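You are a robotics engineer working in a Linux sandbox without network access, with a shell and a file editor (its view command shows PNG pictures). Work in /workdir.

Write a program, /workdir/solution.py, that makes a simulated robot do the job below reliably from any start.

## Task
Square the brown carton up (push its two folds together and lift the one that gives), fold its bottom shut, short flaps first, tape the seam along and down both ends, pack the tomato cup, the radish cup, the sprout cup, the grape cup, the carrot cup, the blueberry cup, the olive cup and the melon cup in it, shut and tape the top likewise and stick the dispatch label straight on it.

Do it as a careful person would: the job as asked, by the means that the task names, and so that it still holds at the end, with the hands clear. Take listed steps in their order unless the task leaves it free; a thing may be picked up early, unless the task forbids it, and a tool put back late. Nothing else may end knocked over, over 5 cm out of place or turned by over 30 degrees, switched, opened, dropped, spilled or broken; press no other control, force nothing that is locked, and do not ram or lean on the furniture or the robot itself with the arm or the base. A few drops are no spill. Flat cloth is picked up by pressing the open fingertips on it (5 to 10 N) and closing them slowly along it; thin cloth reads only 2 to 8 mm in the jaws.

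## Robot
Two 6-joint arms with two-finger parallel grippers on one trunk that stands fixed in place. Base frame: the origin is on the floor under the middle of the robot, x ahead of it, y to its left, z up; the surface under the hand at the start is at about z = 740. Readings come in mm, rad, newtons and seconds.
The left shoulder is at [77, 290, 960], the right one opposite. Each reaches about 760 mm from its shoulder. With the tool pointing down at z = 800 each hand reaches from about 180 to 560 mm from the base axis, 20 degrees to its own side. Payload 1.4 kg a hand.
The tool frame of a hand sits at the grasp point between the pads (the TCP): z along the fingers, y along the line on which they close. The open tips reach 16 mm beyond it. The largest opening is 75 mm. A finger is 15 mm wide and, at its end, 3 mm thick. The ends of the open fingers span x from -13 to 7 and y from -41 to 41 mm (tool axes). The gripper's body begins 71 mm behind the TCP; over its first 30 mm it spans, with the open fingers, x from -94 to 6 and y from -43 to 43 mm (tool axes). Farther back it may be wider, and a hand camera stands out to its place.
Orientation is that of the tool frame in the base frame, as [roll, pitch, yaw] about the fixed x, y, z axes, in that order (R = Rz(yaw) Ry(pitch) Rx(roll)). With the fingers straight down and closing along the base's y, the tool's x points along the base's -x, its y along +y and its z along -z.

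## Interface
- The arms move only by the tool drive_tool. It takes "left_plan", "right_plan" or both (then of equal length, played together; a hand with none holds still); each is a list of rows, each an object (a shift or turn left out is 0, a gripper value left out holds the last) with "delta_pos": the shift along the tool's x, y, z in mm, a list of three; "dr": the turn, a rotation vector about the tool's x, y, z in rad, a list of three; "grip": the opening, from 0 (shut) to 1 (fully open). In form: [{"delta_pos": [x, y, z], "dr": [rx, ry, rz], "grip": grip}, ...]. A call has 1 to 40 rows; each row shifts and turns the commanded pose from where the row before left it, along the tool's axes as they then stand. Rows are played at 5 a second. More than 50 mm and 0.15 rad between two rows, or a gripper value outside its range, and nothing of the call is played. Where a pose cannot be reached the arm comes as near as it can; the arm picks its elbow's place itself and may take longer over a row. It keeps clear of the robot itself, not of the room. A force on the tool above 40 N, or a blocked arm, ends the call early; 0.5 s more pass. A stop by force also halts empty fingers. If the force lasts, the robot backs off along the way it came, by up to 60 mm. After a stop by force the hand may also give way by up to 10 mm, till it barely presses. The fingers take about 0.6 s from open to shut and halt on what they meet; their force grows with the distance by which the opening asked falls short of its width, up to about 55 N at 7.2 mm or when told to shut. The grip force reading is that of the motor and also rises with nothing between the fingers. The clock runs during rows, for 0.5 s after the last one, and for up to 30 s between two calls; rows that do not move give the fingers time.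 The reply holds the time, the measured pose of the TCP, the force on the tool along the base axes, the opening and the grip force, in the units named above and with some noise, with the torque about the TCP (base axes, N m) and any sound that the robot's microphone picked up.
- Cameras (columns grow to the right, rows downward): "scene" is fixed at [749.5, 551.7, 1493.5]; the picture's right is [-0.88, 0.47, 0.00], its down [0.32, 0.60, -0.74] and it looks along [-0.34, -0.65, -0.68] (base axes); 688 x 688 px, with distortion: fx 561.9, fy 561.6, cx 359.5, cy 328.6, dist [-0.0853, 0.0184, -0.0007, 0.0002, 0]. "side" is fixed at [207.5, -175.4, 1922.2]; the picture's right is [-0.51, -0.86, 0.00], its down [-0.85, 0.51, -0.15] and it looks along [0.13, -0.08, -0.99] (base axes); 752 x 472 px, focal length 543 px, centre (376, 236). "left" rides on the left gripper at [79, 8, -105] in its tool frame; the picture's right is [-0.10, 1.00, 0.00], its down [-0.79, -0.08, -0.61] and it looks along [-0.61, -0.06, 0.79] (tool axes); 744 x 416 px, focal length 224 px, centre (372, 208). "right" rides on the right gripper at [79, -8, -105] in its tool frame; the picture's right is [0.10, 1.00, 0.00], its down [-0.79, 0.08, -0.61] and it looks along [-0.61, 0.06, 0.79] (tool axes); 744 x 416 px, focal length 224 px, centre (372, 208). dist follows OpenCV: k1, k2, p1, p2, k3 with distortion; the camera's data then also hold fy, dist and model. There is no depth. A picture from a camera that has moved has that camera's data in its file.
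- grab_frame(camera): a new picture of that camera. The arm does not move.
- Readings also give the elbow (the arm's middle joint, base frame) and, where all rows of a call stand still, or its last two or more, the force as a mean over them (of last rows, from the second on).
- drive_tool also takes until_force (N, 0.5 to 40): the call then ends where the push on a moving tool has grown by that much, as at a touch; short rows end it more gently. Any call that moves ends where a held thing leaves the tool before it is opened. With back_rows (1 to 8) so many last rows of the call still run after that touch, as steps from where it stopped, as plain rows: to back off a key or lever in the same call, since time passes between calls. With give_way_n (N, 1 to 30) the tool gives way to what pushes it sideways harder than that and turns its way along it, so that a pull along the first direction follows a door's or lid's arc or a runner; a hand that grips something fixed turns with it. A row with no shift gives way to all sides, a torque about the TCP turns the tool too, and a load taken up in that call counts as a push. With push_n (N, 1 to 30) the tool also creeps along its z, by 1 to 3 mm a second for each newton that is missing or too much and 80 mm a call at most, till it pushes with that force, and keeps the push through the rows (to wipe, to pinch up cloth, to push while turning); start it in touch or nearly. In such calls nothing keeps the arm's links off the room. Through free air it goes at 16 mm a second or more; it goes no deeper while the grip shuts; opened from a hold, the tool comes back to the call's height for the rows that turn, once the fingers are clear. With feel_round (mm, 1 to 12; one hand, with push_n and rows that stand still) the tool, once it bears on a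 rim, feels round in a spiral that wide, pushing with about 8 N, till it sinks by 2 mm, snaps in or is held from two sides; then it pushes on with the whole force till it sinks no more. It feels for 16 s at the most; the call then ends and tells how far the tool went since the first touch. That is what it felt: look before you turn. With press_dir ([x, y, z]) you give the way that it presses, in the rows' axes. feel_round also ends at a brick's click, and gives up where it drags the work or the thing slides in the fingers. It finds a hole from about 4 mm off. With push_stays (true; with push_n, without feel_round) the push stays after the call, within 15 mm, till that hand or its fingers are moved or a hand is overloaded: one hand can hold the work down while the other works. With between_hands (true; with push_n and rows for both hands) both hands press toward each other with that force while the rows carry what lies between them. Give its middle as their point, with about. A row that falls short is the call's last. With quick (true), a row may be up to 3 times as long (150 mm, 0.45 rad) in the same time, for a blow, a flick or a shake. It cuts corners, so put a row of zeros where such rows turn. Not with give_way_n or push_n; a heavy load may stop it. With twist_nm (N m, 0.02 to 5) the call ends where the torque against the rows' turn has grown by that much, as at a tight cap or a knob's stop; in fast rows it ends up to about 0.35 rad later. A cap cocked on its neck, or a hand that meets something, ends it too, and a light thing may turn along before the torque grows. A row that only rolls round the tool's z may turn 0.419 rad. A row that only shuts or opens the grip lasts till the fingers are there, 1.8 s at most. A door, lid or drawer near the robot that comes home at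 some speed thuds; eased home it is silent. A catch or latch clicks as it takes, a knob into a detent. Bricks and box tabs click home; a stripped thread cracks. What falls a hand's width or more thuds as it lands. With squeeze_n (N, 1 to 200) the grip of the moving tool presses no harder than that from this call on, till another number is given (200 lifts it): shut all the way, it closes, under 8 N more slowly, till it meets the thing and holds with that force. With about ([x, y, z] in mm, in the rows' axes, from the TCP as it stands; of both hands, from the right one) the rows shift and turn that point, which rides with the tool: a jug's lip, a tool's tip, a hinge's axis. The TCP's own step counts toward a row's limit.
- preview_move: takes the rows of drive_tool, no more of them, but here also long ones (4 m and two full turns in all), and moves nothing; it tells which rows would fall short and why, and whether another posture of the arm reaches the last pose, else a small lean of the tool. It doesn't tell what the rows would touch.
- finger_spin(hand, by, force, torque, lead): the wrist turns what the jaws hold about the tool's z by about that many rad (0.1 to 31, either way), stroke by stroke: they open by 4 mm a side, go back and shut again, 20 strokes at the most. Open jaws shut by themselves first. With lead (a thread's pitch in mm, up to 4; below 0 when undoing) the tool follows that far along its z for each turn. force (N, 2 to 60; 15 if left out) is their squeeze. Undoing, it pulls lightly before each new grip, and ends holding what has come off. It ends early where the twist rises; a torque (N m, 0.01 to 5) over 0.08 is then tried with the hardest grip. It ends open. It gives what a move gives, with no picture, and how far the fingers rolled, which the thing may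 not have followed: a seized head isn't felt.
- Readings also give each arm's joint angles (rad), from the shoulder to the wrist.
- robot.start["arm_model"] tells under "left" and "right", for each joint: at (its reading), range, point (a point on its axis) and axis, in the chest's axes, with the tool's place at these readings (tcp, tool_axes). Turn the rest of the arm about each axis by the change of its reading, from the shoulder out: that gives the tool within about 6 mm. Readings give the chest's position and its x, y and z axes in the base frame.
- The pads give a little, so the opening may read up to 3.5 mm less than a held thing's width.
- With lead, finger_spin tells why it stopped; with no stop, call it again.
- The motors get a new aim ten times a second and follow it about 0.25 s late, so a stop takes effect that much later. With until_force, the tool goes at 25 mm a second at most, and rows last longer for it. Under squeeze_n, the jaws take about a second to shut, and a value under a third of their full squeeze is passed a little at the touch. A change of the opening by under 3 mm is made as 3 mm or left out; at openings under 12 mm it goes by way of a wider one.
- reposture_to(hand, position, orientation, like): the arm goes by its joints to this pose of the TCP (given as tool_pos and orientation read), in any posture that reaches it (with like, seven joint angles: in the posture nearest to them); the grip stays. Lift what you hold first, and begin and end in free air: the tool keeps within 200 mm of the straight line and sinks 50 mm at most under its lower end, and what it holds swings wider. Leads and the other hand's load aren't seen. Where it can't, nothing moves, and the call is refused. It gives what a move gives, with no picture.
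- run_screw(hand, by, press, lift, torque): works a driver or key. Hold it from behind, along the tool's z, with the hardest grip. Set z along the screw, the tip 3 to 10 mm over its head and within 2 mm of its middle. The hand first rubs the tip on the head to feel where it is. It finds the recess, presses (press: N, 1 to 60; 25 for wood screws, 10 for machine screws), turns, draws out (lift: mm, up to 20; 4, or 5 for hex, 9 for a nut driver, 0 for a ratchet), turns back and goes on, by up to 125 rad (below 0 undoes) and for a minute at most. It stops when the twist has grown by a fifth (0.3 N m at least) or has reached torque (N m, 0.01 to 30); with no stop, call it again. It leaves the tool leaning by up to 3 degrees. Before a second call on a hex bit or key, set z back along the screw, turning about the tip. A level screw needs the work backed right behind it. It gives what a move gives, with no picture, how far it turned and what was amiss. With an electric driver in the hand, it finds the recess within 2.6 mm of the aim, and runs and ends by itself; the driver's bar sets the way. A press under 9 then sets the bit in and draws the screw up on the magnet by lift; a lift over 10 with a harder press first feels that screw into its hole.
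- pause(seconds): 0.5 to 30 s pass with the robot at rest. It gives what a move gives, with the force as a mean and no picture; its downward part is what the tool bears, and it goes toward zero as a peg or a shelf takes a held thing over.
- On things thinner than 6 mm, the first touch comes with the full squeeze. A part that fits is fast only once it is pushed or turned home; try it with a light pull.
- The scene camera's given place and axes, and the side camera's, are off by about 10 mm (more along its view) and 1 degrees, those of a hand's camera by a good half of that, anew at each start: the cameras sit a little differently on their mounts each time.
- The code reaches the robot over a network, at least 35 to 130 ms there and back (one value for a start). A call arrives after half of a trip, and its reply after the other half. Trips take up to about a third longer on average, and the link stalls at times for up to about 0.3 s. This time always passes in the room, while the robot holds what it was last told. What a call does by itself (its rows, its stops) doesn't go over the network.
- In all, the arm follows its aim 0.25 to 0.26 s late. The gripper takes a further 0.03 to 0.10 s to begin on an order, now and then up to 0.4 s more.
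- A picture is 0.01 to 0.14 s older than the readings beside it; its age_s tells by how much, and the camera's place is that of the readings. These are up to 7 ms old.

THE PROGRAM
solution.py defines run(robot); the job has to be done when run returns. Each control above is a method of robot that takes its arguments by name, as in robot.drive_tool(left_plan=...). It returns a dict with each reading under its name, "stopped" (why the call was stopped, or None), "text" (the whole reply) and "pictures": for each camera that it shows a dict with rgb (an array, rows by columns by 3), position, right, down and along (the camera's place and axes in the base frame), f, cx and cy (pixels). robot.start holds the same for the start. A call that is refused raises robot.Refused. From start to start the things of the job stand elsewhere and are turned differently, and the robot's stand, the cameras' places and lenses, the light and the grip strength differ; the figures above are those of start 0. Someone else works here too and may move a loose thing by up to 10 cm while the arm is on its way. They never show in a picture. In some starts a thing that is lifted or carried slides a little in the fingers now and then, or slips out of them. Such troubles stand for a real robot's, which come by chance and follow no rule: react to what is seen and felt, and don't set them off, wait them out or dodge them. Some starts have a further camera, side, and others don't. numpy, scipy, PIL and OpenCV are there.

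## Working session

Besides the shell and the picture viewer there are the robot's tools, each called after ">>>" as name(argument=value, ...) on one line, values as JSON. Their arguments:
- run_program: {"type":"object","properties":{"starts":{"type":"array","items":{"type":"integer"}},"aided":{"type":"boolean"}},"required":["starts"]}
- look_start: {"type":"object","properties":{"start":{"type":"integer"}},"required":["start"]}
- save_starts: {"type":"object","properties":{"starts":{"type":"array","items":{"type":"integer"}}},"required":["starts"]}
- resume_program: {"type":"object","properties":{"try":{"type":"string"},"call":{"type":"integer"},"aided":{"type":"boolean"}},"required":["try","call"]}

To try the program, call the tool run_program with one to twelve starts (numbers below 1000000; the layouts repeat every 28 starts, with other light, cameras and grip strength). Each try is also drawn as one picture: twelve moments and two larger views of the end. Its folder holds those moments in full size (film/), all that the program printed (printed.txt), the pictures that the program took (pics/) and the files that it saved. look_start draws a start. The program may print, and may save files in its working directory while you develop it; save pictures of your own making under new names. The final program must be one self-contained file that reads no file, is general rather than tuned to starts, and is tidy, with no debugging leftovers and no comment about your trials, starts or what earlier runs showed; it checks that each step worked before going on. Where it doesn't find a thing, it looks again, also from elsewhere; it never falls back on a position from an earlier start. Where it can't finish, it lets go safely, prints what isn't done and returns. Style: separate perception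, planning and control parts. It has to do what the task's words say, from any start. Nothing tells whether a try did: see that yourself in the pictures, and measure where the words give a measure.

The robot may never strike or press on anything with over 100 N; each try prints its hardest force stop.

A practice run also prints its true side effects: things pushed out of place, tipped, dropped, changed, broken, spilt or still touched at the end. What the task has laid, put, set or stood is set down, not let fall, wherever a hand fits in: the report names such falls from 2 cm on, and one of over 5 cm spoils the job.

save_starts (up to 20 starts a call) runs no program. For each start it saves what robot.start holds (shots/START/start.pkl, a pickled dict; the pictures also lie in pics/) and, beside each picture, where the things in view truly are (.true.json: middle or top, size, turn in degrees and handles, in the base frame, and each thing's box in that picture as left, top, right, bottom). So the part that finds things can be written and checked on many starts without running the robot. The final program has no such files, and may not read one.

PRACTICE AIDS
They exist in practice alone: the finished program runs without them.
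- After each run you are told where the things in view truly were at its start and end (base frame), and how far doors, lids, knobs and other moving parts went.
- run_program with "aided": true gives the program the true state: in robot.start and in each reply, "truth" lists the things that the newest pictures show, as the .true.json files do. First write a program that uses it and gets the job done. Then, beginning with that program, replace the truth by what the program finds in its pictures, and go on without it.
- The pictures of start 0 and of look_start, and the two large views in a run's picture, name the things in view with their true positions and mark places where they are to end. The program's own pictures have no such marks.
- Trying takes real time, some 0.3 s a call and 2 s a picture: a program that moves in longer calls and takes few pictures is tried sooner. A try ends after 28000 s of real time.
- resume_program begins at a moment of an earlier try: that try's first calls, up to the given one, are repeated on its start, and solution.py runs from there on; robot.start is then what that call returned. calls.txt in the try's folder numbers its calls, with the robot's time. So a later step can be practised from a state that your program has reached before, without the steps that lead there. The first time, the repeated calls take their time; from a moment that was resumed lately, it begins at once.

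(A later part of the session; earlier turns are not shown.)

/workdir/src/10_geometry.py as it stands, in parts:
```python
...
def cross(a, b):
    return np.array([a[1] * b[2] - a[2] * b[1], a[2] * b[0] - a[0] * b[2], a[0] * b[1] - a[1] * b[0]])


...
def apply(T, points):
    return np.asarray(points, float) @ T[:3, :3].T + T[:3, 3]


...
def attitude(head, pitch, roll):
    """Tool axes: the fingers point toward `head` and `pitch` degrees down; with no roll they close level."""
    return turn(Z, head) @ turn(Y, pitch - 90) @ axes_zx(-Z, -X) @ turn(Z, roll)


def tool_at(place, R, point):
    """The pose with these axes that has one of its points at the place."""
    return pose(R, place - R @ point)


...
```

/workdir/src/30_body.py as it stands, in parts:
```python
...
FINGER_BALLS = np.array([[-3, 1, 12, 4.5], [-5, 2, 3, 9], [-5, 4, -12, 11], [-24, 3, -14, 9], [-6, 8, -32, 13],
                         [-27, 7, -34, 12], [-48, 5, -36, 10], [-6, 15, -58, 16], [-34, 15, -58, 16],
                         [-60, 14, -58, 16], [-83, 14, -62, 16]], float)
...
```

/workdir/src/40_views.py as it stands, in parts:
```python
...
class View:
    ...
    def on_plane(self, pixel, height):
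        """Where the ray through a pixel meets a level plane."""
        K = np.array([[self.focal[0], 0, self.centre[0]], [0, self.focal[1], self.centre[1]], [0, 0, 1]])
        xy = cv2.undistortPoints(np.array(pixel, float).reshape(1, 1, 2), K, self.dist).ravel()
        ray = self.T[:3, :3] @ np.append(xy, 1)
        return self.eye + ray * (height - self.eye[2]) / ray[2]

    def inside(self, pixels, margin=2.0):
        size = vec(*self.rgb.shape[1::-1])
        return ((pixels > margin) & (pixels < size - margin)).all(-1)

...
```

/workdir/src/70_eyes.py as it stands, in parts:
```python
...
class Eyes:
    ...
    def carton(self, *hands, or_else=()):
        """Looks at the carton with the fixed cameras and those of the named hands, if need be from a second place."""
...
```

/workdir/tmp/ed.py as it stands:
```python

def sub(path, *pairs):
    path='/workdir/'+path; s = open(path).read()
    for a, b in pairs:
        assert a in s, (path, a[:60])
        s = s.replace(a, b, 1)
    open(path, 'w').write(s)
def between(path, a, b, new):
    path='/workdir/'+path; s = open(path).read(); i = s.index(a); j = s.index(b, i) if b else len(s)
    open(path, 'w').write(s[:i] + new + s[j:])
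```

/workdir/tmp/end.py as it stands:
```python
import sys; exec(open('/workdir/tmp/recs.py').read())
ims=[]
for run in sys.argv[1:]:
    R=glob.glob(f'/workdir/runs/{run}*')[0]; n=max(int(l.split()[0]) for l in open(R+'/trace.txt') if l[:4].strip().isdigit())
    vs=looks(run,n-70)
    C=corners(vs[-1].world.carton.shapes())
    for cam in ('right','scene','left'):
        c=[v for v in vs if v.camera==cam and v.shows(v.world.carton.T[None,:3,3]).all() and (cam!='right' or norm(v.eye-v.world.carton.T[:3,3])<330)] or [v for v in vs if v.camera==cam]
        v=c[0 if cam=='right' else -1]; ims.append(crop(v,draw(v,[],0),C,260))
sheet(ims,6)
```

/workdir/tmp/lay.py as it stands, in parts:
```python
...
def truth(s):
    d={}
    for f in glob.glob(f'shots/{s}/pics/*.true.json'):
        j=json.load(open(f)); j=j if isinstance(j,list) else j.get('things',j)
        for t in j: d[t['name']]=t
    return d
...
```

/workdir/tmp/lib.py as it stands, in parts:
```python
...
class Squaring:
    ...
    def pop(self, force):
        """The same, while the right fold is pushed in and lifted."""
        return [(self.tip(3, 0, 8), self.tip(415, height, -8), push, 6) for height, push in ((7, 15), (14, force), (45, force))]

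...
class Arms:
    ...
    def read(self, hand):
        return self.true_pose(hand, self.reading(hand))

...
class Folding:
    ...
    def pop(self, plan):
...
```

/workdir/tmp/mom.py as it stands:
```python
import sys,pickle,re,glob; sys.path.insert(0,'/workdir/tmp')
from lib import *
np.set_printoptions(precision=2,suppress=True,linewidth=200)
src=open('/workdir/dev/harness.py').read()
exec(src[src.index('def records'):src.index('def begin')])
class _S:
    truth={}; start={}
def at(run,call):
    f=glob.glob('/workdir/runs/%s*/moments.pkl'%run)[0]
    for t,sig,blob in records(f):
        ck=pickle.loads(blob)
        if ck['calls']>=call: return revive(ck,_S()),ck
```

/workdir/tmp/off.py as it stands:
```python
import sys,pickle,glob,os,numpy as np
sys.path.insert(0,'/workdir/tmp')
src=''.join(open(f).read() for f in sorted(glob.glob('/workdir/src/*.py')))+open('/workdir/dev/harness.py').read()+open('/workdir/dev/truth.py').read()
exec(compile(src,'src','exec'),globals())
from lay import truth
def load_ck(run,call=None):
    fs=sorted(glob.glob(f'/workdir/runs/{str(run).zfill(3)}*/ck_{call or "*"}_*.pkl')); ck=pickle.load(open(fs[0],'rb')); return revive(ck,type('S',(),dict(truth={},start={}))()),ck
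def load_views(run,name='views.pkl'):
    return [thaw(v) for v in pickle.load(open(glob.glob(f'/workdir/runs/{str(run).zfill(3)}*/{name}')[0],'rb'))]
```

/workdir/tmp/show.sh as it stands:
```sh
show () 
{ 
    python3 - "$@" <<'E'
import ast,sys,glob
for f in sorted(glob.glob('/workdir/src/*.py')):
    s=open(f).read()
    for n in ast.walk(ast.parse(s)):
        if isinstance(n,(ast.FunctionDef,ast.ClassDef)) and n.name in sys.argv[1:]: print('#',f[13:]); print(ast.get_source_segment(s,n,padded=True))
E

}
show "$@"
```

View /workdir/tmp/m.png

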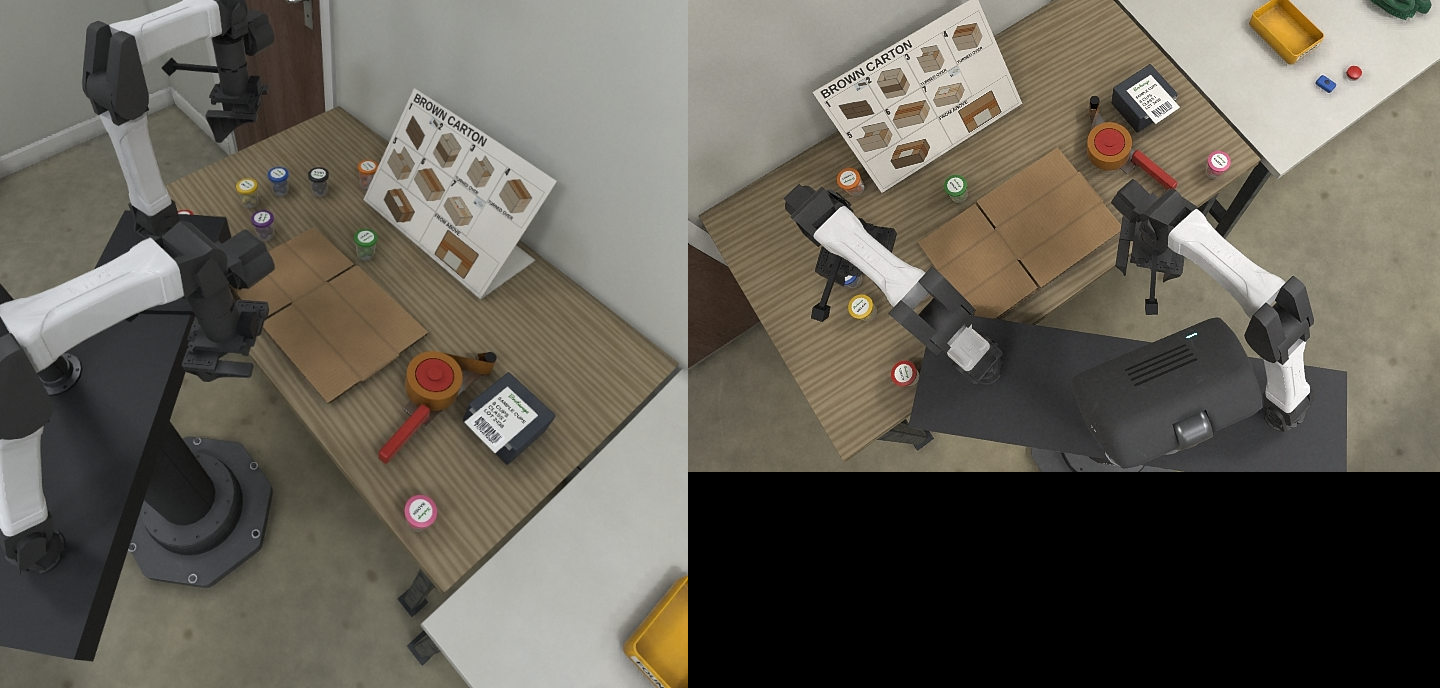

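```bash
cd /workdir && cat src/*.py > tmp/lib.py && python3 - <<'EOF'
import ast,re,collections
s=open('/workdir/tmp/lib.py').read(); t=ast.parse(s)
names=collections.Counter()
for n in ast.walk(t):
    if isinstance(n,ast.Name) and isinstance(n.ctx,ast.Load): names[n.id]+=1
    if isinstance(n,ast.Attribute) and isinstance(n.ctx,ast.Load): names[n.attr]+=1
un=[]
for n in ast.walk(t):
    if isinstance(n,(ast.FunctionDef,ast.ClassDef)) and not names[n.name] and not n.name.startswith('__'): un.append(n.name)
    if isinstance(n,(ast.Import,ast.ImportFrom)):
        un+=[a.asname or a.name for a in n.names if not names[(a.asname or a.name)]]
    if isinstance(n,ast.Name) and isinstance(n.ctx,ast.Store) and not names[n.id] and n.id!='_': un.append(n.id)
    if isinstance(n,ast.Attribute) and isinstance(n.ctx,ast.Store) and not names[n.attr]: un.append('.'+n.attr)
print('unused',un)
for f in ast.walk(t):
    if isinstance(f,ast.FunctionDef):
        loads={n.id for n in ast.walk(f) if isinstance(n,ast.Name) and isinstance(n.ctx,ast.Load)}
        st={n.id for n in ast.walk(f) if isinstance(n,ast.Name) and isinstance(n.ctx,ast.Store)}|{a.arg for a in f.args.args}
        d=st-loads-{'_','self'}
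        if d: print(f.name,d)
L=s.split('\n'); print(len(L),collections.Counter(min(len(l)//10*10,150) for l in L if len(l)>=120))
print([l.strip()[:80] for l in L if re.search(r'print\(|open\(|truth|#(?! =)',l)])
EOF
head -22 src/10_geometry.py; grep -n "^# =" tmp/lib.py
```

```text
unused ['least_squares', 'attitude', 'run', 'FINGERTIPS', 'FINGER_ENDS', 'on_plane']
inverse {'side'}
inside {'world'}
miss {'force'}
3405 Counter({120: 56, 130: 33, 140: 7})
['# ------------------------------------------------------------------ the lids', "# -------------------------------------------------- the arms' and cameras' erro", '# ------------------------------------------------------------- the materials', '# ------------------------------------------------- fitting boxes to the picture', '# ------------------------------------------------- finding things on the table', 'print("Trouble:", slip)', 'print("Trouble:", trouble)', 'print("Stopped: %s. Not done: %s." % (trouble, ", ".join(name for name, _ in ste']
"""Squares up, tapes, packs, shuts and labels a carton with two soft arms.

The parts, in order: geometry and kinematics, models of the things, perception, planning, control, the job.
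Lengths are in mm, forces in N, angles in degrees unless they are joint angles or rotation vectors.
"""
import contextlib
import copy
import itertools
import math
import re

import cv2
import numpy as np
from scipy.ndimage import gaussian_filter1d
from scipy.optimize import least_squares
from scipy.spatial.transform import Rotation

# ================================================================ geometry

X, Y, Z = np.eye(3)
HANDS = ("left", "right")
SIDE = {"left": 1, "right": -1}
18:# ================================================================ geometry
180:# ============================================================== kinematics
312:# ======================================================= models: the robot
431:# ====================================================== models: the things
629:# ===================================================== perception: pictures
1236:# ============================================== planning: ways and viewpoints
1403:# ============================================== planning: cups and the tape gun
1630:# ========================================== planning: squaring and turning the carton
1842:# ==================================================== planning: folding the flaps
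1968:# ======================================================== planning: the tape's way
1981:# =========================================================== planning: the label
2023:# ================================================================= control
2287:# ======================================================== control: looking
2533:# =============================================== control: cups and the tape gun
2769:# ================================================= control: shaping the carton
3038:# ======================================================= control: taping
3103:# ====================================================== control: labelling
3151:# ================================================================= the job
```

```bash
cd /workdir && bash tmp/show.sh attitude; grep -n -A6 "def on_plane" src/*.py | cut -c1-150; grep -n "side" src/20_kinematics.py | head; grep -n "FINGERTIPS\|FINGER_ENDS\|attitude\|on_plane" dev/*.py tmp/recs.py tmp/off.py tmp/end.py tmp/mom.py | cut -c1-80 | head; cat src/*.py | awk 'length>130' | cut -c1-175
```

```text
# 10_geometry.py
def attitude(head, pitch, roll):
    """Tool axes: the fingers point toward `head` and `pitch` degrees down; with no roll they close level."""
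    return turn(Z, head) @ turn(Y, pitch - 90) @ axes_zx(-Z, -X) @ turn(Z, roll)
src/40_views.py:48:    def on_plane(self, pixel, height):
src/40_views.py-49-        """Where the ray through a pixel meets a level plane."""
src/40_views.py-50-        K = np.array([[self.focal[0], 0, self.centre[0]], [0, self.focal[1], self.centre[1]], [0, 0, 1]])
src/40_views.py-51-        xy = cv2.undistortPoints(np.array(pixel, float).reshape(1, 1, 2), K, self.dist).ravel()
src/40_views.py-52-        ray = self.T[:3, :3] @ np.append(xy, 1)
src/40_views.py-53-        return self.eye + ray * (height - self.eye[2]) / ray[2]
src/40_views.py-54-
25:        self.side0 = ax[1]
26:        self.out0 = cross(self.side0, Z)
77:        side = cross(Z, out)
97:        rest = (rot(Z * swing) @ rot(self.side0 * (pitch - self.pitch0[2]))).T @ T[:3, :3]
dev/body.py:12:FINGERTIPS = [0, 1, len(FINGER_BALLS), len(FINGER_BALLS) + 1]
dev/body.py:13:FINGER_ENDS = [k + n for n in (0, len(FINGER_BALLS)) for k in ran
dev/e13.py:7:    P,v=plan_stroke(arms.kin[hand],hand_balls(hand,0),stops,FINGER_
dev/e13.py:9:    if spy.dry: print([why(arms.kin[hand],T,s[1],hand_balls(hand,0)
dev/e13.py:18:    P,v=plan_stroke(arms.kin['right'],hand_balls('right',0),[(hold
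dev/e15.py:17:        for h in HANDS: print([why(arms.kin[h],P(h,a),room_with(ar
dev/e16.py:17:        for h in HANDS: print([why(arms.kin[h],P(h,a),room_with(ar
dev/e17.py:24:            skip=list(range(n0,n0+4)) if hk else FINGERS if side==
dev/e19.py:35:def check(arms, steps, carts, skip=FINGER_ENDS):
dev/lib2.py:38:def check(arms, steps, carts, skip=FINGER_ENDS):
        return Carton(self.T @ pose(turn(axis, 180)), skew, *({s: flaps[swap.get(s, s)] for s in SIDES} for flaps in (upper, lower)))
                        for haze in (-0.1, 0, 0.1, 0.2, 0.3) for gain in (1, 1.12, 1.25, 1.4, 1.55)) for name, c in LID_COLOURS.items()}
        slopes = gaussian_filter1d(profiles, 0.6 * blur / (offsets[1] - offsets[0]), axis=1, order=1) * 2.5 * blur / (offsets[1] - offsets[0])
        return keep[counts], across[counts], rim[counts], np.dstack([looks, np.maximum(looks, 0.4 * light)]) * view.inside(pixels[2])[..., None]
    return x[:size], float(((found > 0.25) & rims).sum() / (rims.sum() + 5)), float(np.where(rims, 3 * edgy - 3, edgy - 0.4).sum())
        x, share, evidence = fit_shapes(outlines, lambda x: carton(x).shapes(), vec(25, 25, 6, 10 if belief.skew > 5 else 0.3, *flaps))
        handle, head = Plan(views, red_plastic, TABLE + top, *around(guess)), Plan(views, material, TABLE + height, *around(guess))
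        return box(pose(turn(Z, x[0])) @ pose(None, [(x[1] + x[2]) / 2, (x[3] + x[4]) / 2, TABLE]), [(x[2] - x[1]) / 2, (x[4] - x[3]) / 2, 0])
    return [box(L @ pose(turn(Y, LEAFLET_LEAN)) @ pose(None, Z * (LEAFLET_HALF[2] - 8)), LEAFLET_HALF + 6)] if score > 0.25 else []
        keys = (start - 4 * push, 38, p[2]), (start - 3 * push, 3, p[2]), ((start + goal) / 2, -6, p[2:].mean()), (goal + 6 * push, -8, p[3])
        crowded = [strain(kin, T, room, fingers, want=9)[0] for T in way[1:4]] + [strain(kin, T, room, palm, want=20)[0] for T in way]
             for aside in (-50, -30, -10) for far in (330, 410) for way in range(0, 360, 30) for lean in (-20, 20) for flip in (0, 1)]
                self.tip(shift + 250 + radius * cosd(skew), radius * sind(skew), -15 if force else -12 - skew / 4), force, 6 * pressing)
        progress, lift = (np.interp(6 * s, range(7), keys) for keys in ((0, 0.2, 0.45, 0.7, 0.92, 1, 1), (10, 15, 20, 25, 22, 12, 6)))
    return shifted(goal, -goal[:3, 0] * aside), {hand: ("near", SIDE[hand]) if ahead[hand] else ("far", -SIDE[hand]) for hand in HANDS}
        seeds = [(-SIDE[hand] * head, lean, roll) * 2 for head in (0, 30, 60, 90, 120) for lean in (15, 40, 70) for roll in (-60, 0, 60)]
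    tips += [plan.beside_folds(3), plan.rise(60, 9), plan.rise(105, 6), (plan.tip(plan.slide - 30, 20, 40), plan.beside_folds(3)[1])]
                paths = {h: path + path[-1:] * (2 if alarms < 6 else 0) for h, path in {hand: [aims[hand]] * count, **paths}.items()}
            self.state = self.robot.reposture_to(hand=hand, position=command[:3, 3].tolist(), like=self.state[hand + "_joint angles"],
            way = max(ways, key=lambda way: sum(room.clearance(balls[:len(self.tool_balls(hand))] + np.append(way * far, 0)) for far in (15, 40)))
OVERVIEWS = {"left": [(430, 250), (520, 0), (330, 480), (680, 300)], "right": [(430, -450), (520, -150), (330, -650), (620, -500)]}
                stops = len(lids) and plan_survey(arms.kin[hand], hand, arms.room(hand), arms.tool_balls(hand), lids, count, done, len(done))
        return [name for name in things if things[name] is None] + [name + " cup" for name in LID_COLOURS if name not in world.cups]
        for far, count, swings, least in ((60, 6, (0,), 0.75), (90, 4, (-35, 35), 0.6), (130, 10, (0,), 0.6), (210, 14, (0,), 0.6)):
        others = [fit_carton(self.views, carton.in_place_of(seen))[0] for carton in cartons if carton.T[:3, 2] @ seen.T[:3, 2] < 0.5]
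        wall = self.view_from("right", apply(carton.T, [[HALF_LENGTH, 0, 0], [HALF_LENGTH, 0, HALF_HEIGHT]]), (-0.3, 0.8, 0.5), 230)
            lids = {cup: locate_lid(view, cup, world.cups[cup] + Z * CUP_HEIGHT, reach if cup == name else 30) for cup in world.packed}
            value, *plan = plan_cup_move(arms.kin[hand], hand, room, foot, free_spots(world, arms.kin[hand], room, near, keep_out))
        _, way = plan_packing(arms.kin[hand], hand, arms.room(hand).without(name), world.carton, vec(*spot), packing_lean(hand, spot))
        arms.move(hand, *[shifted(arms.aim[hand], Z * up - astray * share) for up, share in ((14, 0), (14, 0.8), (0, 0.8))], step=6)
            kin, room, sure = self.arms.kin["right"], self.arms.room("right").without("gun"), attempt and gap(before, places[0])[0] < 8
            self.arms.both([[self.arms.kin[hand].loaded(T, push, apply(T, TIP)) for hand, T, push in zip(HANDS, tips, pushes)]], step=step)
                arms.both([[touch.pressing(arms.kin[hand], forces[hand] * (1 if k else 0.5)) for hand, touch in zip(HANDS, touches)]],
        arms.move("right", *[far_hook(carton, angle).T for angle in (80, 65, 50)], shifted(far_hook(carton, 50).T, Z * 60), step=12)
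        arms.move("left", shifted(flat_press(carton, "far", angle, slope).pressing(arms.kin["left"], force), -Z * 10), step=5, swing=0.05)
        arms.move("right", *[shifted(label_grip(spot, slant, pitch, angle), 0.5 * bias) for angle in np.linspace(pitch + 13, 5, 6)], step=5)
        self.gun_rest = plan_gun_rest(self.arms.kin["right"], self.world, work_space(self.arms.kin, self.world.carton, self.site)[0])
                self.insist(lambda: mend(name, slot[-1]), lambda: in_place(name, slot[-1]), "the %s cup is not at its spot" % name)
```

```bash
cd /workdir; wc src/*.py; grep -n "least_squares\|attitude\|FINGERTIPS\|FINGER_ENDS\|on_plane" src/*.py dev/*.py | head -30; sed -n 70,82p src/20_kinematics.py; grep -n "def inside" -A14 src/70_eyes.py
```

```text
   177    647   4735 src/10_geometry.py
   132    847   6722 src/20_kinematics.py
   119    785   5533 src/30_body.py
   198   1282   9474 src/35_things.py
   217   1531  11811 src/40_views.py
    93    591   5243 src/42_calibration.py
   140   1027   7689 src/44_outlines.py
   157   1151   8768 src/46_finding.py
   167   1013   7960 src/50_paths.py
   227   1665  11503 src/52_grips.py
   338   2841  19590 src/54_carton_moves.py
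    13    132    839 src/56_tape_moves.py
    42    296   2020 src/58_label_moves.py
   264   1472  13064 src/60_arms.py
   246   1518  12697 src/70_eyes.py
   236   1278  11931 src/72_handling.py
   269   1387  13876 src/74_carton_work.py
    65    375   3198 src/76_taping.py
    48    314   2764 src/78_labelling.py
   240    941  10573 src/80_job.py
    16     41    445 src/90_run.py
  3404  21134 170435 total
src/10_geometry.py:15:from scipy.optimize import least_squares
src/10_geometry.py:133:def attitude(head, pitch, roll):
src/30_body.py:14:FINGERTIPS = [0, 1, len(FINGER_BALLS), len(FINGER_BALLS) + 1]
src/30_body.py:15:FINGER_ENDS = [k + n for n in (0, len(FINGER_BALLS)) for k in range(4)]
src/40_views.py:48:    def on_plane(self, pixel, height):
dev/body.py:12:FINGERTIPS = [0, 1, len(FINGER_BALLS), len(FINGER_BALLS) + 1]
dev/body.py:13:FINGER_ENDS = [k + n for n in (0, len(FINGER_BALLS)) for k in range(4)]
dev/e13.py:7:    P,v=plan_stroke(arms.kin[hand],hand_balls(hand,0),stops,FINGER_ENDS,want=12)
dev/e13.py:9:    if spy.dry: print([why(arms.kin[hand],T,s[1],hand_balls(hand,0),FINGER_ENDS) for T,s in zip(P,stops)])
dev/e13.py:18:    P,v=plan_stroke(arms.kin['right'],hand_balls('right',0),[(hold+Z*25,arms.room('right')),(hold,arms.room('right'))],FINGER_ENDS,want=12)
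dev/e15.py:17:        for h in HANDS: print([why(arms.kin[h],P(h,a),room_with(arms,h,c.but(left=a,right=a)),hand_balls(h,w),FINGER_ENDS)[:24] for a in (0,30,60,90,last)])
dev/e16.py:17:        for h in HANDS: print([why(arms.kin[h],P(h,a),room_with(arms,h,c.but(left=a,right=a)).without(h+' flap'),hand_balls(h,w),FINGER_ENDS)[:24] for a in (0,30,60,70)])
dev/e17.py:24:            skip=list(range(n0,n0+4)) if hk else FINGERS if side=='far' else FINGER_ENDS
dev/e19.py:35:def check(arms, steps, carts, skip=FINGER_ENDS):
dev/lib2.py:38:def check(arms, steps, carts, skip=FINGER_ENDS):
dev/lib2.py:150:    from scipy.optimize import least_squares
dev/lib2.py:156:    return G(least_squares(res, np.zeros(6), x_scale=[1, 1, 1, .01, .01, .01]).x)
dev/lib2.py:185:    def P(p): return tool_at(apply(c.T,[p[3],p[4],52]),attitude(*p[:3]))
dev/lib2.py:189:        B=arm_balls(kin['left'],q,lb); v=(kin['left'].margin(q),ball_gap(B,R),room.clearance(np.delete(B,FINGER_ENDS,0)))
dev/plans.py:41:        worst = [1 - body.clearance(np.delete(placed(grip, balls[hand]), FINGER_ENDS, 0)) / 15]
dev/plans.py:46:                            1 - (np.delete(arm[:, 2] - arm[:, 3], FINGER_ENDS).min() - FLOOR) / 25)
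dev/plans.py:95:def attitude(head, pitch, roll):
dev/plans.py:100:def plan_stroke(kin, tool_balls, stops, skip=FINGERTIPS, want=20.0, extra=None, point=TIP, seed=1):
dev/plans.py:106:        return [tool_at(place, attitude(*(p[:3] + (2 * s - 1) * p[3:])), point) for (place, _), s in zip(stops, shares)]
dev/truth.py:49:        r = least_squares(res, np.zeros(7), loss="soft_l1", f_scale=3)
dev/truth.py:158:    return G(least_squares(res, np.zeros(6), x_scale=[1, 1, 1, .01, .01, .01]).x)
dev/truth_old.py:53:        r = least_squares(res, np.zeros(7), loss="soft_l1", f_scale=3)
dev/truth_old.py:140:    return G(least_squares(res, np.zeros(6), x_scale=[1, 1, 1, .01, .01, .01]).x)
dev/x5.py:11:            arms.travel(hand, tool_at(vec(*at), attitude(head, max(pitch, 35), 0), CAMERA_IN_TOOL[hand]), grip=75); arms.look(hand)

    def inverse(self, T):
        """Joint angles for a tool pose (limits unchecked), or None where the arm is too short."""
        T = self.unstand @ T
        w = apply(T, self.wrist_in_tool) - self.base
        azimuth = math.atan2(w[1], w[0])
        out = vec(math.cos(azimuth), math.sin(azimuth), 0)
        side = cross(Z, out)
        q = self.q0.copy()
        swing = math.radians(wrap(math.degrees(azimuth) - bearing(self.out0)))
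        q[0] += swing * np.sign(self.axes[0][2])
        q[0] = (q[0] + math.pi - 0.2) % (2 * math.pi) - math.pi + 0.2
        z = T[:3, 2]
229:    def inside(self, aside):
230-        """The left hand looks into the carton from above."""
231-        world, T = self.world, self.world.carton.T
232-        rim = apply(T, [[x, y, 60] for x in (-110, 110) for y in (-70, 70)])
233-        view = self.hand_view("left", rim, apply(T, [aside, 0, FLOOR + 400]))
234-        self.fit([view] + self.fixed_views())
235-        return view
236-
237-    def packed_cup(self, name):
238-        """Where a cup stands in the carton. The places of the others are noted too."""
239-        world = self.world
240-        for aside, reach in ((0, 30), (-60, 55), (60, 80)):
241-            view = self.inside(aside)
242-            lids = {cup: locate_lid(view, cup, world.cups[cup] + Z * CUP_HEIGHT, reach if cup == name else 30) for cup in world.packed}
243-            world.cups.update({cup: lid - Z * CUP_HEIGHT for cup, lid in lids.items() if lid is not None})
```

```bash
cd /workdir; sed -n 1,20p src/10_geometry.py; sed -n 126,146p src/10_geometry.py; sed -n 8,20p src/30_body.py; sed -n 42,58p src/40_views.py; sed -n 1,6p dev/truth.py; grep -n "" src/*.py | awk -F: '{f=$1; n=$2; $1=""; $2=""; if (length($0)-2>130) print f":"n":"$0}' | head -5; cat src/*.py | awk 'length>130' | wc -l;  cat src/*.py | awk 'length>140' | wc -l
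```

```text
"""Squares up, tapes, packs, shuts and labels a carton with two soft arms.

The parts, in order: geometry and kinematics, models of the things, perception, planning, control, the job.
Lengths are in mm, forces in N, angles in degrees unless they are joint angles or rotation vectors.
"""
import contextlib
import copy
import itertools
import math
import re

import cv2
import numpy as np
from scipy.ndimage import gaussian_filter1d
from scipy.optimize import least_squares
from scipy.spatial.transform import Rotation

# ================================================================ geometry

X, Y, Z = np.eye(3)


def down(p, head=0.0, lean=0.0):
    """A tool pose with the fingers down, leaning toward `head`, and closing across that way."""
    return pose(turn(Z, head) @ turn(Y, -lean) @ axes_zx(-Z, -X), p)


def attitude(head, pitch, roll):
    """Tool axes: the fingers point toward `head` and `pitch` degrees down; with no roll they close level."""
    return turn(Z, head) @ turn(Y, pitch - 90) @ axes_zx(-Z, -X) @ turn(Z, roll)


def tool_at(place, R, point):
    """The pose with these axes that has one of its points at the place."""
    return pose(R, place - R @ point)


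def backed(T, distance):
    return T @ pose(None, -Z * distance)


CAMERA_IN_TOOL = {"left": vec(79, 8, -105), "right": vec(79, -8, -105)}
FINGER_BALLS = np.array([[-3, 1, 12, 4.5], [-5, 2, 3, 9], [-5, 4, -12, 11], [-24, 3, -14, 9], [-6, 8, -32, 13],
                         [-27, 7, -34, 12], [-48, 5, -36, 10], [-6, 15, -58, 16], [-34, 15, -58, 16],
                         [-60, 14, -58, 16], [-83, 14, -62, 16]], float)
FINGER_EDGES = np.vstack([np.linspace([x0, y0, 16], [x1, y1, -57], 11) for x0, x1 in ((-12, -96), (-5, -45), (2, 5))
                          for y0, y1 in ((0, 0), (3.5, 27))])
FINGERTIPS = [0, 1, len(FINGER_BALLS), len(FINGER_BALLS) + 1]
FINGER_ENDS = [k + n for n in (0, len(FINGER_BALLS)) for k in range(4)]
FINGERS = list(range(2 * len(FINGER_BALLS)))
PALM_BALLS = np.array([[-12, 26, -84, 20], [-12, -26, -84, 20], [-76, 26, -84, 20], [-76, -26, -84, 20],
                       [-44, 18, -92, 28], [-44, -18, -92, 28], [-44, 0, -128, 35], [-44, 0, -166, 36],
                       [12, 0, -98, 14], [38, 0, -101, 9], [57, 0, -103, 9]], float)
LINK_MARGINS = vec(10, 10, 10, 10, 16, 28, 28, 28, 8, 8, 8)
            k1, k2, p1, p2, k3 = self.dist
            r = x * x + y * y
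            s = 1 + r * (k1 + r * (k2 + r * k3))
            x, y = x * s + 2 * p1 * x * y + p2 * (r + 2 * x * x), y * s + p1 * (r + 2 * y * y) + 2 * p2 * x * y
        return np.stack([x, y], -1) * self.focal + self.centre

    def on_plane(self, pixel, height):
        """Where the ray through a pixel meets a level plane."""
        K = np.array([[self.focal[0], 0, self.centre[0]], [0, self.focal[1], self.centre[1]], [0, 0, 1]])
        xy = cv2.undistortPoints(np.array(pixel, float).reshape(1, 1, 2), K, self.dist).ravel()
        ray = self.T[:3, :3] @ np.append(xy, 1)
        return self.eye + ray * (height - self.eye[2]) / ray[2]

    def inside(self, pixels, margin=2.0):
        size = vec(*self.rgb.shape[1::-1])
        return ((pixels > margin) & (pixels < size - margin)).all(-1)



# ------------------------------------------------------------- dev: logging against the truth
DEV = {}
def log(*a): print("     ", *a, file=DEV["spy"].log, flush=True)
_look = Arms.look
src/35_things.py:90:          return Carton(self.T @ pose(turn(axis, 180)), skew, *({s  flaps[swap.get(s, s)] for s in SIDES} for flaps in (upper, lower)))
src/40_views.py:142:                          for haze in (-0.1, 0, 0.1, 0.2, 0.3) for gain in (1, 1.12, 1.25, 1.4, 1.55)) for name, c in LID_COLOURS.items()}
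src/44_outlines.py:87:          slopes = gaussian_filter1d(profiles, 0.6 * blur / (offsets[1] - offsets[0]), axis=1, order=1) * 2.5 * blur / (offsets[1] - offsets[0])
src/44_outlines.py:90:          return keep[counts], across[counts], rim[counts], np.dstack([looks, np.maximum(looks, 0.4 * light)]) * view.inside(pixels[2])[..., None]
src/44_outlines.py:120:      return x[ size], float(((found > 0.25) & rims).sum() / (rims.sum() + 5)), float(np.where(rims, 3 * edgy - 3, edgy - 0.4).sum())
38
6
```

```bash
cd /workdir; cp -r src tmp/src_before_tidy; python3 - <<'E'
exec(open('/workdir/tmp/ed.py').read())
sub('src/10_geometry.py',("from scipy.optimize import least_squares\n",""))
between('src/10_geometry.py','def attitude(','def tool_at(','')
sub('src/30_body.py',("FINGERTIPS = [0, 1, len(FINGER_BALLS), len(FINGER_BALLS) + 1]\nFINGER_ENDS = [k + n for n in (0, len(FINGER_BALLS)) for k in range(4)]\n",""))
between('src/40_views.py','    def on_plane(','    def inside(','')
sub('src/20_kinematics.py',("        side = cross(Z, out)\n        q = self.q0.copy()","        q = self.q0.copy()"))
sub('src/70_eyes.py',("        world, T = self.world, self.world.carton.T\n        rim = apply(T, [[x, y, 60]","        T = self.world.carton.T\n        rim = apply(T, [[x, y, 60]"))
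s=open('dev/truth.py').read(); open('dev/truth.py','w').write("\nfrom scipy.optimize import least_squares\n"+s)
E
sed -n 126,136p src/10_geometry.py; sed -n 44,50p src/40_views.py; for f in src/*.py; do awk -v f=$f 'length>130{print f":"NR":"$0}' $f; done | sed 's/^src\///'
```

```text
def down(p, head=0.0, lean=0.0):
    """A tool pose with the fingers down, leaning toward `head`, and closing across that way."""
    return pose(turn(Z, head) @ turn(Y, -lean) @ axes_zx(-Z, -X), p)


def tool_at(place, R, point):
    """The pose with these axes that has one of its points at the place."""
    return pose(R, place - R @ point)


            s = 1 + r * (k1 + r * (k2 + r * k3))
            x, y = x * s + 2 * p1 * x * y + p2 * (r + 2 * x * x), y * s + p1 * (r + 2 * y * y) + 2 * p2 * x * y
        return np.stack([x, y], -1) * self.focal + self.centre

    def inside(self, pixels, margin=2.0):
        size = vec(*self.rgb.shape[1::-1])
        return ((pixels > margin) & (pixels < size - margin)).all(-1)
35_things.py:90:        return Carton(self.T @ pose(turn(axis, 180)), skew, *({s: flaps[swap.get(s, s)] for s in SIDES} for flaps in (upper, lower)))
40_views.py:135:                        for haze in (-0.1, 0, 0.1, 0.2, 0.3) for gain in (1, 1.12, 1.25, 1.4, 1.55)) for name, c in LID_COLOURS.items()}
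44_outlines.py:87:        slopes = gaussian_filter1d(profiles, 0.6 * blur / (offsets[1] - offsets[0]), axis=1, order=1) * 2.5 * blur / (offsets[1] - offsets[0])
44_outlines.py:90:        return keep[counts], across[counts], rim[counts], np.dstack([looks, np.maximum(looks, 0.4 * light)]) * view.inside(pixels[2])[..., None]
44_outlines.py:120:    return x[:size], float(((found > 0.25) & rims).sum() / (rims.sum() + 5)), float(np.where(rims, 3 * edgy - 3, edgy - 0.4).sum())
44_outlines.py:138:        x, share, evidence = fit_shapes(outlines, lambda x: carton(x).shapes(), vec(25, 25, 6, 10 if belief.skew > 5 else 0.3, *flaps))
46_finding.py:67:        handle, head = Plan(views, red_plastic, TABLE + top, *around(guess)), Plan(views, material, TABLE + height, *around(guess))
46_finding.py:101:        return box(pose(turn(Z, x[0])) @ pose(None, [(x[1] + x[2]) / 2, (x[3] + x[4]) / 2, TABLE]), [(x[2] - x[1]) / 2, (x[4] - x[3]) / 2, 0])
46_finding.py:119:    return [box(L @ pose(turn(Y, LEAFLET_LEAN)) @ pose(None, Z * (LEAFLET_HALF[2] - 8)), LEAFLET_HALF + 6)] if score > 0.25 else []
52_grips.py:158:        keys = (start - 4 * push, 38, p[2]), (start - 3 * push, 3, p[2]), ((start + goal) / 2, -6, p[2:].mean()), (goal + 6 * push, -8, p[3])
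52_grips.py:163:        crowded = [strain(kin, T, room, fingers, want=9)[0] for T in way[1:4]] + [strain(kin, T, room, palm, want=20)[0] for T in way]
52_grips.py:198:             for aside in (-50, -30, -10) for far in (330, 410) for way in range(0, 360, 30) for lean in (-20, 20) for flip in (0, 1)]
54_carton_moves.py:37:                self.tip(shift + 250 + radius * cosd(skew), radius * sind(skew), -15 if force else -12 - skew / 4), force, 6 * pressing)
54_carton_moves.py:79:        progress, lift = (np.interp(6 * s, range(7), keys) for keys in ((0, 0.2, 0.45, 0.7, 0.92, 1, 1), (10, 15, 20, 25, 22, 12, 6)))
54_carton_moves.py:185:    return shifted(goal, -goal[:3, 0] * aside), {hand: ("near", SIDE[hand]) if ahead[hand] else ("far", -SIDE[hand]) for hand in HANDS}
54_carton_moves.py:208:        seeds = [(-SIDE[hand] * head, lean, roll) * 2 for head in (0, 30, 60, 90, 120) for lean in (15, 40, 70) for roll in (-60, 0, 60)]
54_carton_moves.py:333:    tips += [plan.beside_folds(3), plan.rise(60, 9), plan.rise(105, 6), (plan.tip(plan.slide - 30, 20, 40), plan.beside_folds(3)[1])]
60_arms.py:142:                paths = {h: path + path[-1:] * (2 if alarms < 6 else 0) for h, path in {hand: [aims[hand]] * count, **paths}.items()}
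60_arms.py:167:            self.state = self.robot.reposture_to(hand=hand, position=command[:3, 3].tolist(), like=self.state[hand + "_joint angles"],
60_arms.py:209:            way = max(ways, key=lambda way: sum(room.clearance(balls[:len(self.tool_balls(hand))] + np.append(way * far, 0)) for far in (15, 40)))
70_eyes.py:6:OVERVIEWS = {"left": [(430, 250), (520, 0), (330, 480), (680, 300)], "right": [(430, -450), (520, -150), (330, -650), (620, -500)]}
70_eyes.py:50:                stops = len(lids) and plan_survey(arms.kin[hand], hand, arms.room(hand), arms.tool_balls(hand), lids, count, done, len(done))
70_eyes.py:71:        return [name for name in things if things[name] is None] + [name + " cup" for name in LID_COLOURS if name not in world.cups]
70_eyes.py:109:        for far, count, swings, least in ((60, 6, (0,), 0.75), (90, 4, (-35, 35), 0.6), (130, 10, (0,), 0.6), (210, 14, (0,), 0.6)):
70_eyes.py:133:        others = [fit_carton(self.views, carton.in_place_of(seen))[0] for carton in cartons if carton.T[:3, 2] @ seen.T[:3, 2] < 0.5]
70_eyes.py:139:        wall = self.view_from("right", apply(carton.T, [[HALF_LENGTH, 0, 0], [HALF_LENGTH, 0, HALF_HEIGHT]]), (-0.3, 0.8, 0.5), 230)
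70_eyes.py:242:            lids = {cup: locate_lid(view, cup, world.cups[cup] + Z * CUP_HEIGHT, reach if cup == name else 30) for cup in world.packed}
72_handling.py:99:            value, *plan = plan_cup_move(arms.kin[hand], hand, room, foot, free_spots(world, arms.kin[hand], room, near, keep_out))
72_handling.py:136:        _, way = plan_packing(arms.kin[hand], hand, arms.room(hand).without(name), world.carton, vec(*spot), packing_lean(hand, spot))
72_handling.py:141:        arms.move(hand, *[shifted(arms.aim[hand], Z * up - astray * share) for up, share in ((14, 0), (14, 0.8), (0, 0.8))], step=6)
72_handling.py:217:            kin, room, sure = self.arms.kin["right"], self.arms.room("right").without("gun"), attempt and gap(before, places[0])[0] < 8
74_carton_work.py:15:            self.arms.both([[self.arms.kin[hand].loaded(T, push, apply(T, TIP)) for hand, T, push in zip(HANDS, tips, pushes)]], step=step)
74_carton_work.py:157:                arms.both([[touch.pressing(arms.kin[hand], forces[hand] * (1 if k else 0.5)) for hand, touch in zip(HANDS, touches)]],
74_carton_work.py:240:        arms.move("right", *[far_hook(carton, angle).T for angle in (80, 65, 50)], shifted(far_hook(carton, 50).T, Z * 60), step=12)
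74_carton_work.py:246:        arms.move("left", shifted(flat_press(carton, "far", angle, slope).pressing(arms.kin["left"], force), -Z * 10), step=5, swing=0.05)
78_labelling.py:31:        arms.move("right", *[shifted(label_grip(spot, slant, pitch, angle), 0.5 * bias) for angle in np.linspace(pitch + 13, 5, 6)], step=5)
80_job.py:77:        self.gun_rest = plan_gun_rest(self.arms.kin["right"], self.world, work_space(self.arms.kin, self.world.carton, self.site)[0])
80_job.py:201:                self.insist(lambda: mend(name, slot[-1]), lambda: in_place(name, slot[-1]), "the %s cup is not at its spot" % name)
```

```bash
cd /workdir; cat > tmp/wrap.py <<'E'
import ast, glob, io, tokenize
LIM=130
def wrap_file(f):
    while True:
        src=open(f).read(); lines=src.split('\n'); toks=list(tokenize.generate_tokens(io.StringIO(src).readline))
        changed=False
        for n,l in enumerate(lines,1):
            if len(l)<=LIM: continue
            stack=[]; cands=[]
            for i,t in enumerate(toks):
                if t.start[0]>n: break
                if t.type==tokenize.OP and t.string in '([{': stack.append(t.end[1])
                elif t.type==tokenize.OP and t.string in ')]}': stack.pop()
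                if t.start[0]==n and stack:
                    if t.string==',' and l[t.end[1]:].strip(): cut=t.end[1]; pen=0
                    elif t.type==tokenize.NAME and t.string=='for': cut=t.start[1]; pen=-0.4
                    else: continue
                    rest=l[cut:].strip(); 
                    if cut<=LIM and stack[-1]+len(rest)<=LIM and len(rest)>8 and cut>stack[-1]+6: cands.append((len(stack)+pen+abs(cut-95)/150,cut,stack[-1]))
            if not cands: continue
            _,cut,ind=min(cands)
            lines[n-1:n]=[l[:cut].rstrip(),' '*ind+l[cut:].strip()]
            new='\n'.join(lines); assert ast.dump(ast.parse(new))==ast.dump(ast.parse(src))
            open(f,'w').write(new); changed=True; break
        if not changed: break
for f in sorted(glob.glob('src/*.py')): wrap_file(f)
E
cp -r src tmp/src_unwrapped; python3 tmp/wrap.py; diff -r tmp/src_unwrapped src | grep '^>' | cut -c3-; echo ----; for f in src/*.py; do awk -v f=$f 'length>130{print f":"NR":"$0}' $f; done
```

```text
        return Carton(self.T @ pose(turn(axis, 180)), skew,
                      *({s: flaps[swap.get(s, s)] for s in SIDES} for flaps in (upper, lower)))
                        for haze in (-0.1, 0, 0.1, 0.2, 0.3) for gain in (1, 1.12, 1.25, 1.4, 1.55))
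              for name, c in LID_COLOURS.items()}
        slopes = gaussian_filter1d(profiles, 0.6 * blur / (offsets[1] - offsets[0]), axis=1,
                                   order=1) * 2.5 * blur / (offsets[1] - offsets[0])
    return x[:size], float(((found > 0.25) & rims).sum() / (rims.sum() + 5)), float(np.where(rims, 3 * edgy - 3,
                                                                                             edgy - 0.4).sum())
        x, share, evidence = fit_shapes(outlines, lambda x: carton(x).shapes(),
                                        vec(25, 25, 6, 10 if belief.skew > 5 else 0.3, *flaps))
        handle, head = Plan(views, red_plastic, TABLE + top, *around(guess)), Plan(views, material,
                                                                                   TABLE + height, *around(guess))
        return box(pose(turn(Z, x[0])) @ pose(None, [(x[1] + x[2]) / 2, (x[3] + x[4]) / 2, TABLE]),
                   [(x[2] - x[1]) / 2, (x[4] - x[3]) / 2, 0])
    return [box(L @ pose(turn(Y, LEAFLET_LEAN)) @ pose(None, Z * (LEAFLET_HALF[2] - 8)),
                LEAFLET_HALF + 6)] if score > 0.25 else []
        keys = (start - 4 * push, 38, p[2]), (start - 3 * push, 3, p[2]), ((start + goal) / 2,
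                                                                           -6, p[2:].mean()), (goal + 6 * push, -8, p[3])
        crowded = [strain(kin, T, room, fingers, want=9)[0] for T in way[1:4]] + [strain(kin, T, room, palm, want=20)[0]
                                                                                  for T in way]
             for aside in (-50, -30, -10) for far in (330, 410) for way in range(0, 360, 30)
             for lean in (-20, 20) for flip in (0, 1)]
                self.tip(shift + 250 + radius * cosd(skew), radius * sind(skew), -15 if force else -12 - skew / 4),
                force, 6 * pressing)
        progress, lift = (np.interp(6 * s, range(7), keys)
                          for keys in ((0, 0.2, 0.45, 0.7, 0.92, 1, 1), (10, 15, 20, 25, 22, 12, 6)))
    return shifted(goal, -goal[:3, 0] * aside), {hand: ("near", SIDE[hand]) if ahead[hand] else ("far", -SIDE[hand])
                                                 for hand in HANDS}
        seeds = [(-SIDE[hand] * head, lean, roll) * 2 for head in (0, 30, 60, 90, 120)
                 for lean in (15, 40, 70) for roll in (-60, 0, 60)]
    tips += [plan.beside_folds(3), plan.rise(60, 9), plan.rise(105, 6),
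             (plan.tip(plan.slide - 30, 20, 40), plan.beside_folds(3)[1])]
                paths = {h: path + path[-1:] * (2 if alarms < 6 else 0)
                         for h, path in {hand: [aims[hand]] * count, **paths}.items()}
            self.state = self.robot.reposture_to(hand=hand, position=command[:3, 3].tolist(),
                                                 like=self.state[hand + "_joint angles"],
            way = max(ways, key=lambda way: sum(room.clearance(balls[:len(self.tool_balls(hand))] + np.append(way * far, 0))
                                                for far in (15, 40)))
OVERVIEWS = {"left": [(430, 250), (520, 0), (330, 480), (680, 300)],
             "right": [(430, -450), (520, -150), (330, -650), (620, -500)]}
                stops = len(lids) and plan_survey(arms.kin[hand], hand, arms.room(hand),
                                                  arms.tool_balls(hand), lids, count, done, len(done))
        return [name for name in things if things[name] is None] + [name + " cup"
                                                                    for name in LID_COLOURS if name not in world.cups]
        for far, count, swings, least in ((60, 6, (0,), 0.75), (90, 4, (-35, 35), 0.6),
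                                          (130, 10, (0,), 0.6), (210, 14, (0,), 0.6)):
        others = [fit_carton(self.views, carton.in_place_of(seen))[0]
                  for carton in cartons if carton.T[:3, 2] @ seen.T[:3, 2] < 0.5]
        wall = self.view_from("right", apply(carton.T, [[HALF_LENGTH, 0, 0], [HALF_LENGTH, 0, HALF_HEIGHT]]),
                              (-0.3, 0.8, 0.5), 230)
            lids = {cup: locate_lid(view, cup, world.cups[cup] + Z * CUP_HEIGHT, reach if cup == name else 30)
                    for cup in world.packed}
            value, *plan = plan_cup_move(arms.kin[hand], hand, room, foot,
                                         free_spots(world, arms.kin[hand], room, near, keep_out))
        _, way = plan_packing(arms.kin[hand], hand, arms.room(hand).without(name), world.carton,
                              vec(*spot), packing_lean(hand, spot))
        arms.move(hand, *[shifted(arms.aim[hand], Z * up - astray * share)
                          for up, share in ((14, 0), (14, 0.8), (0, 0.8))], step=6)
            kin, room, sure = self.arms.kin["right"], self.arms.room("right").without("gun"), attempt and gap(before,
                                                                                                              places[0])[0] < 8
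            self.arms.both([[self.arms.kin[hand].loaded(T, push, apply(T, TIP)) for hand, T, push in zip(HANDS, tips, pushes)]],
                           step=step)
                arms.both([[touch.pressing(arms.kin[hand], forces[hand] * (1 if k else 0.5))
                            for hand, touch in zip(HANDS, touches)]],
        arms.move("right", *[far_hook(carton, angle).T for angle in (80, 65, 50)],
                  shifted(far_hook(carton, 50).T, Z * 60), step=12)
        arms.move("left", shifted(flat_press(carton, "far", angle, slope).pressing(arms.kin["left"], force), -Z * 10),
                  step=5, swing=0.05)
        arms.move("right", *[shifted(label_grip(spot, slant, pitch, angle), 0.5 * bias)
                             for angle in np.linspace(pitch + 13, 5, 6)], step=5)
        self.gun_rest = plan_gun_rest(self.arms.kin["right"], self.world,
                                      work_space(self.arms.kin, self.world.carton, self.site)[0])
                self.insist(lambda: mend(name, slot[-1]), lambda: in_place(name, slot[-1]),
                            "the %s cup is not at its spot" % name)
----
src/44_outlines.py:91:        return keep[counts], across[counts], rim[counts], np.dstack([looks, np.maximum(looks, 0.4 * light)]) * view.inside(pixels[2])[..., None]
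```

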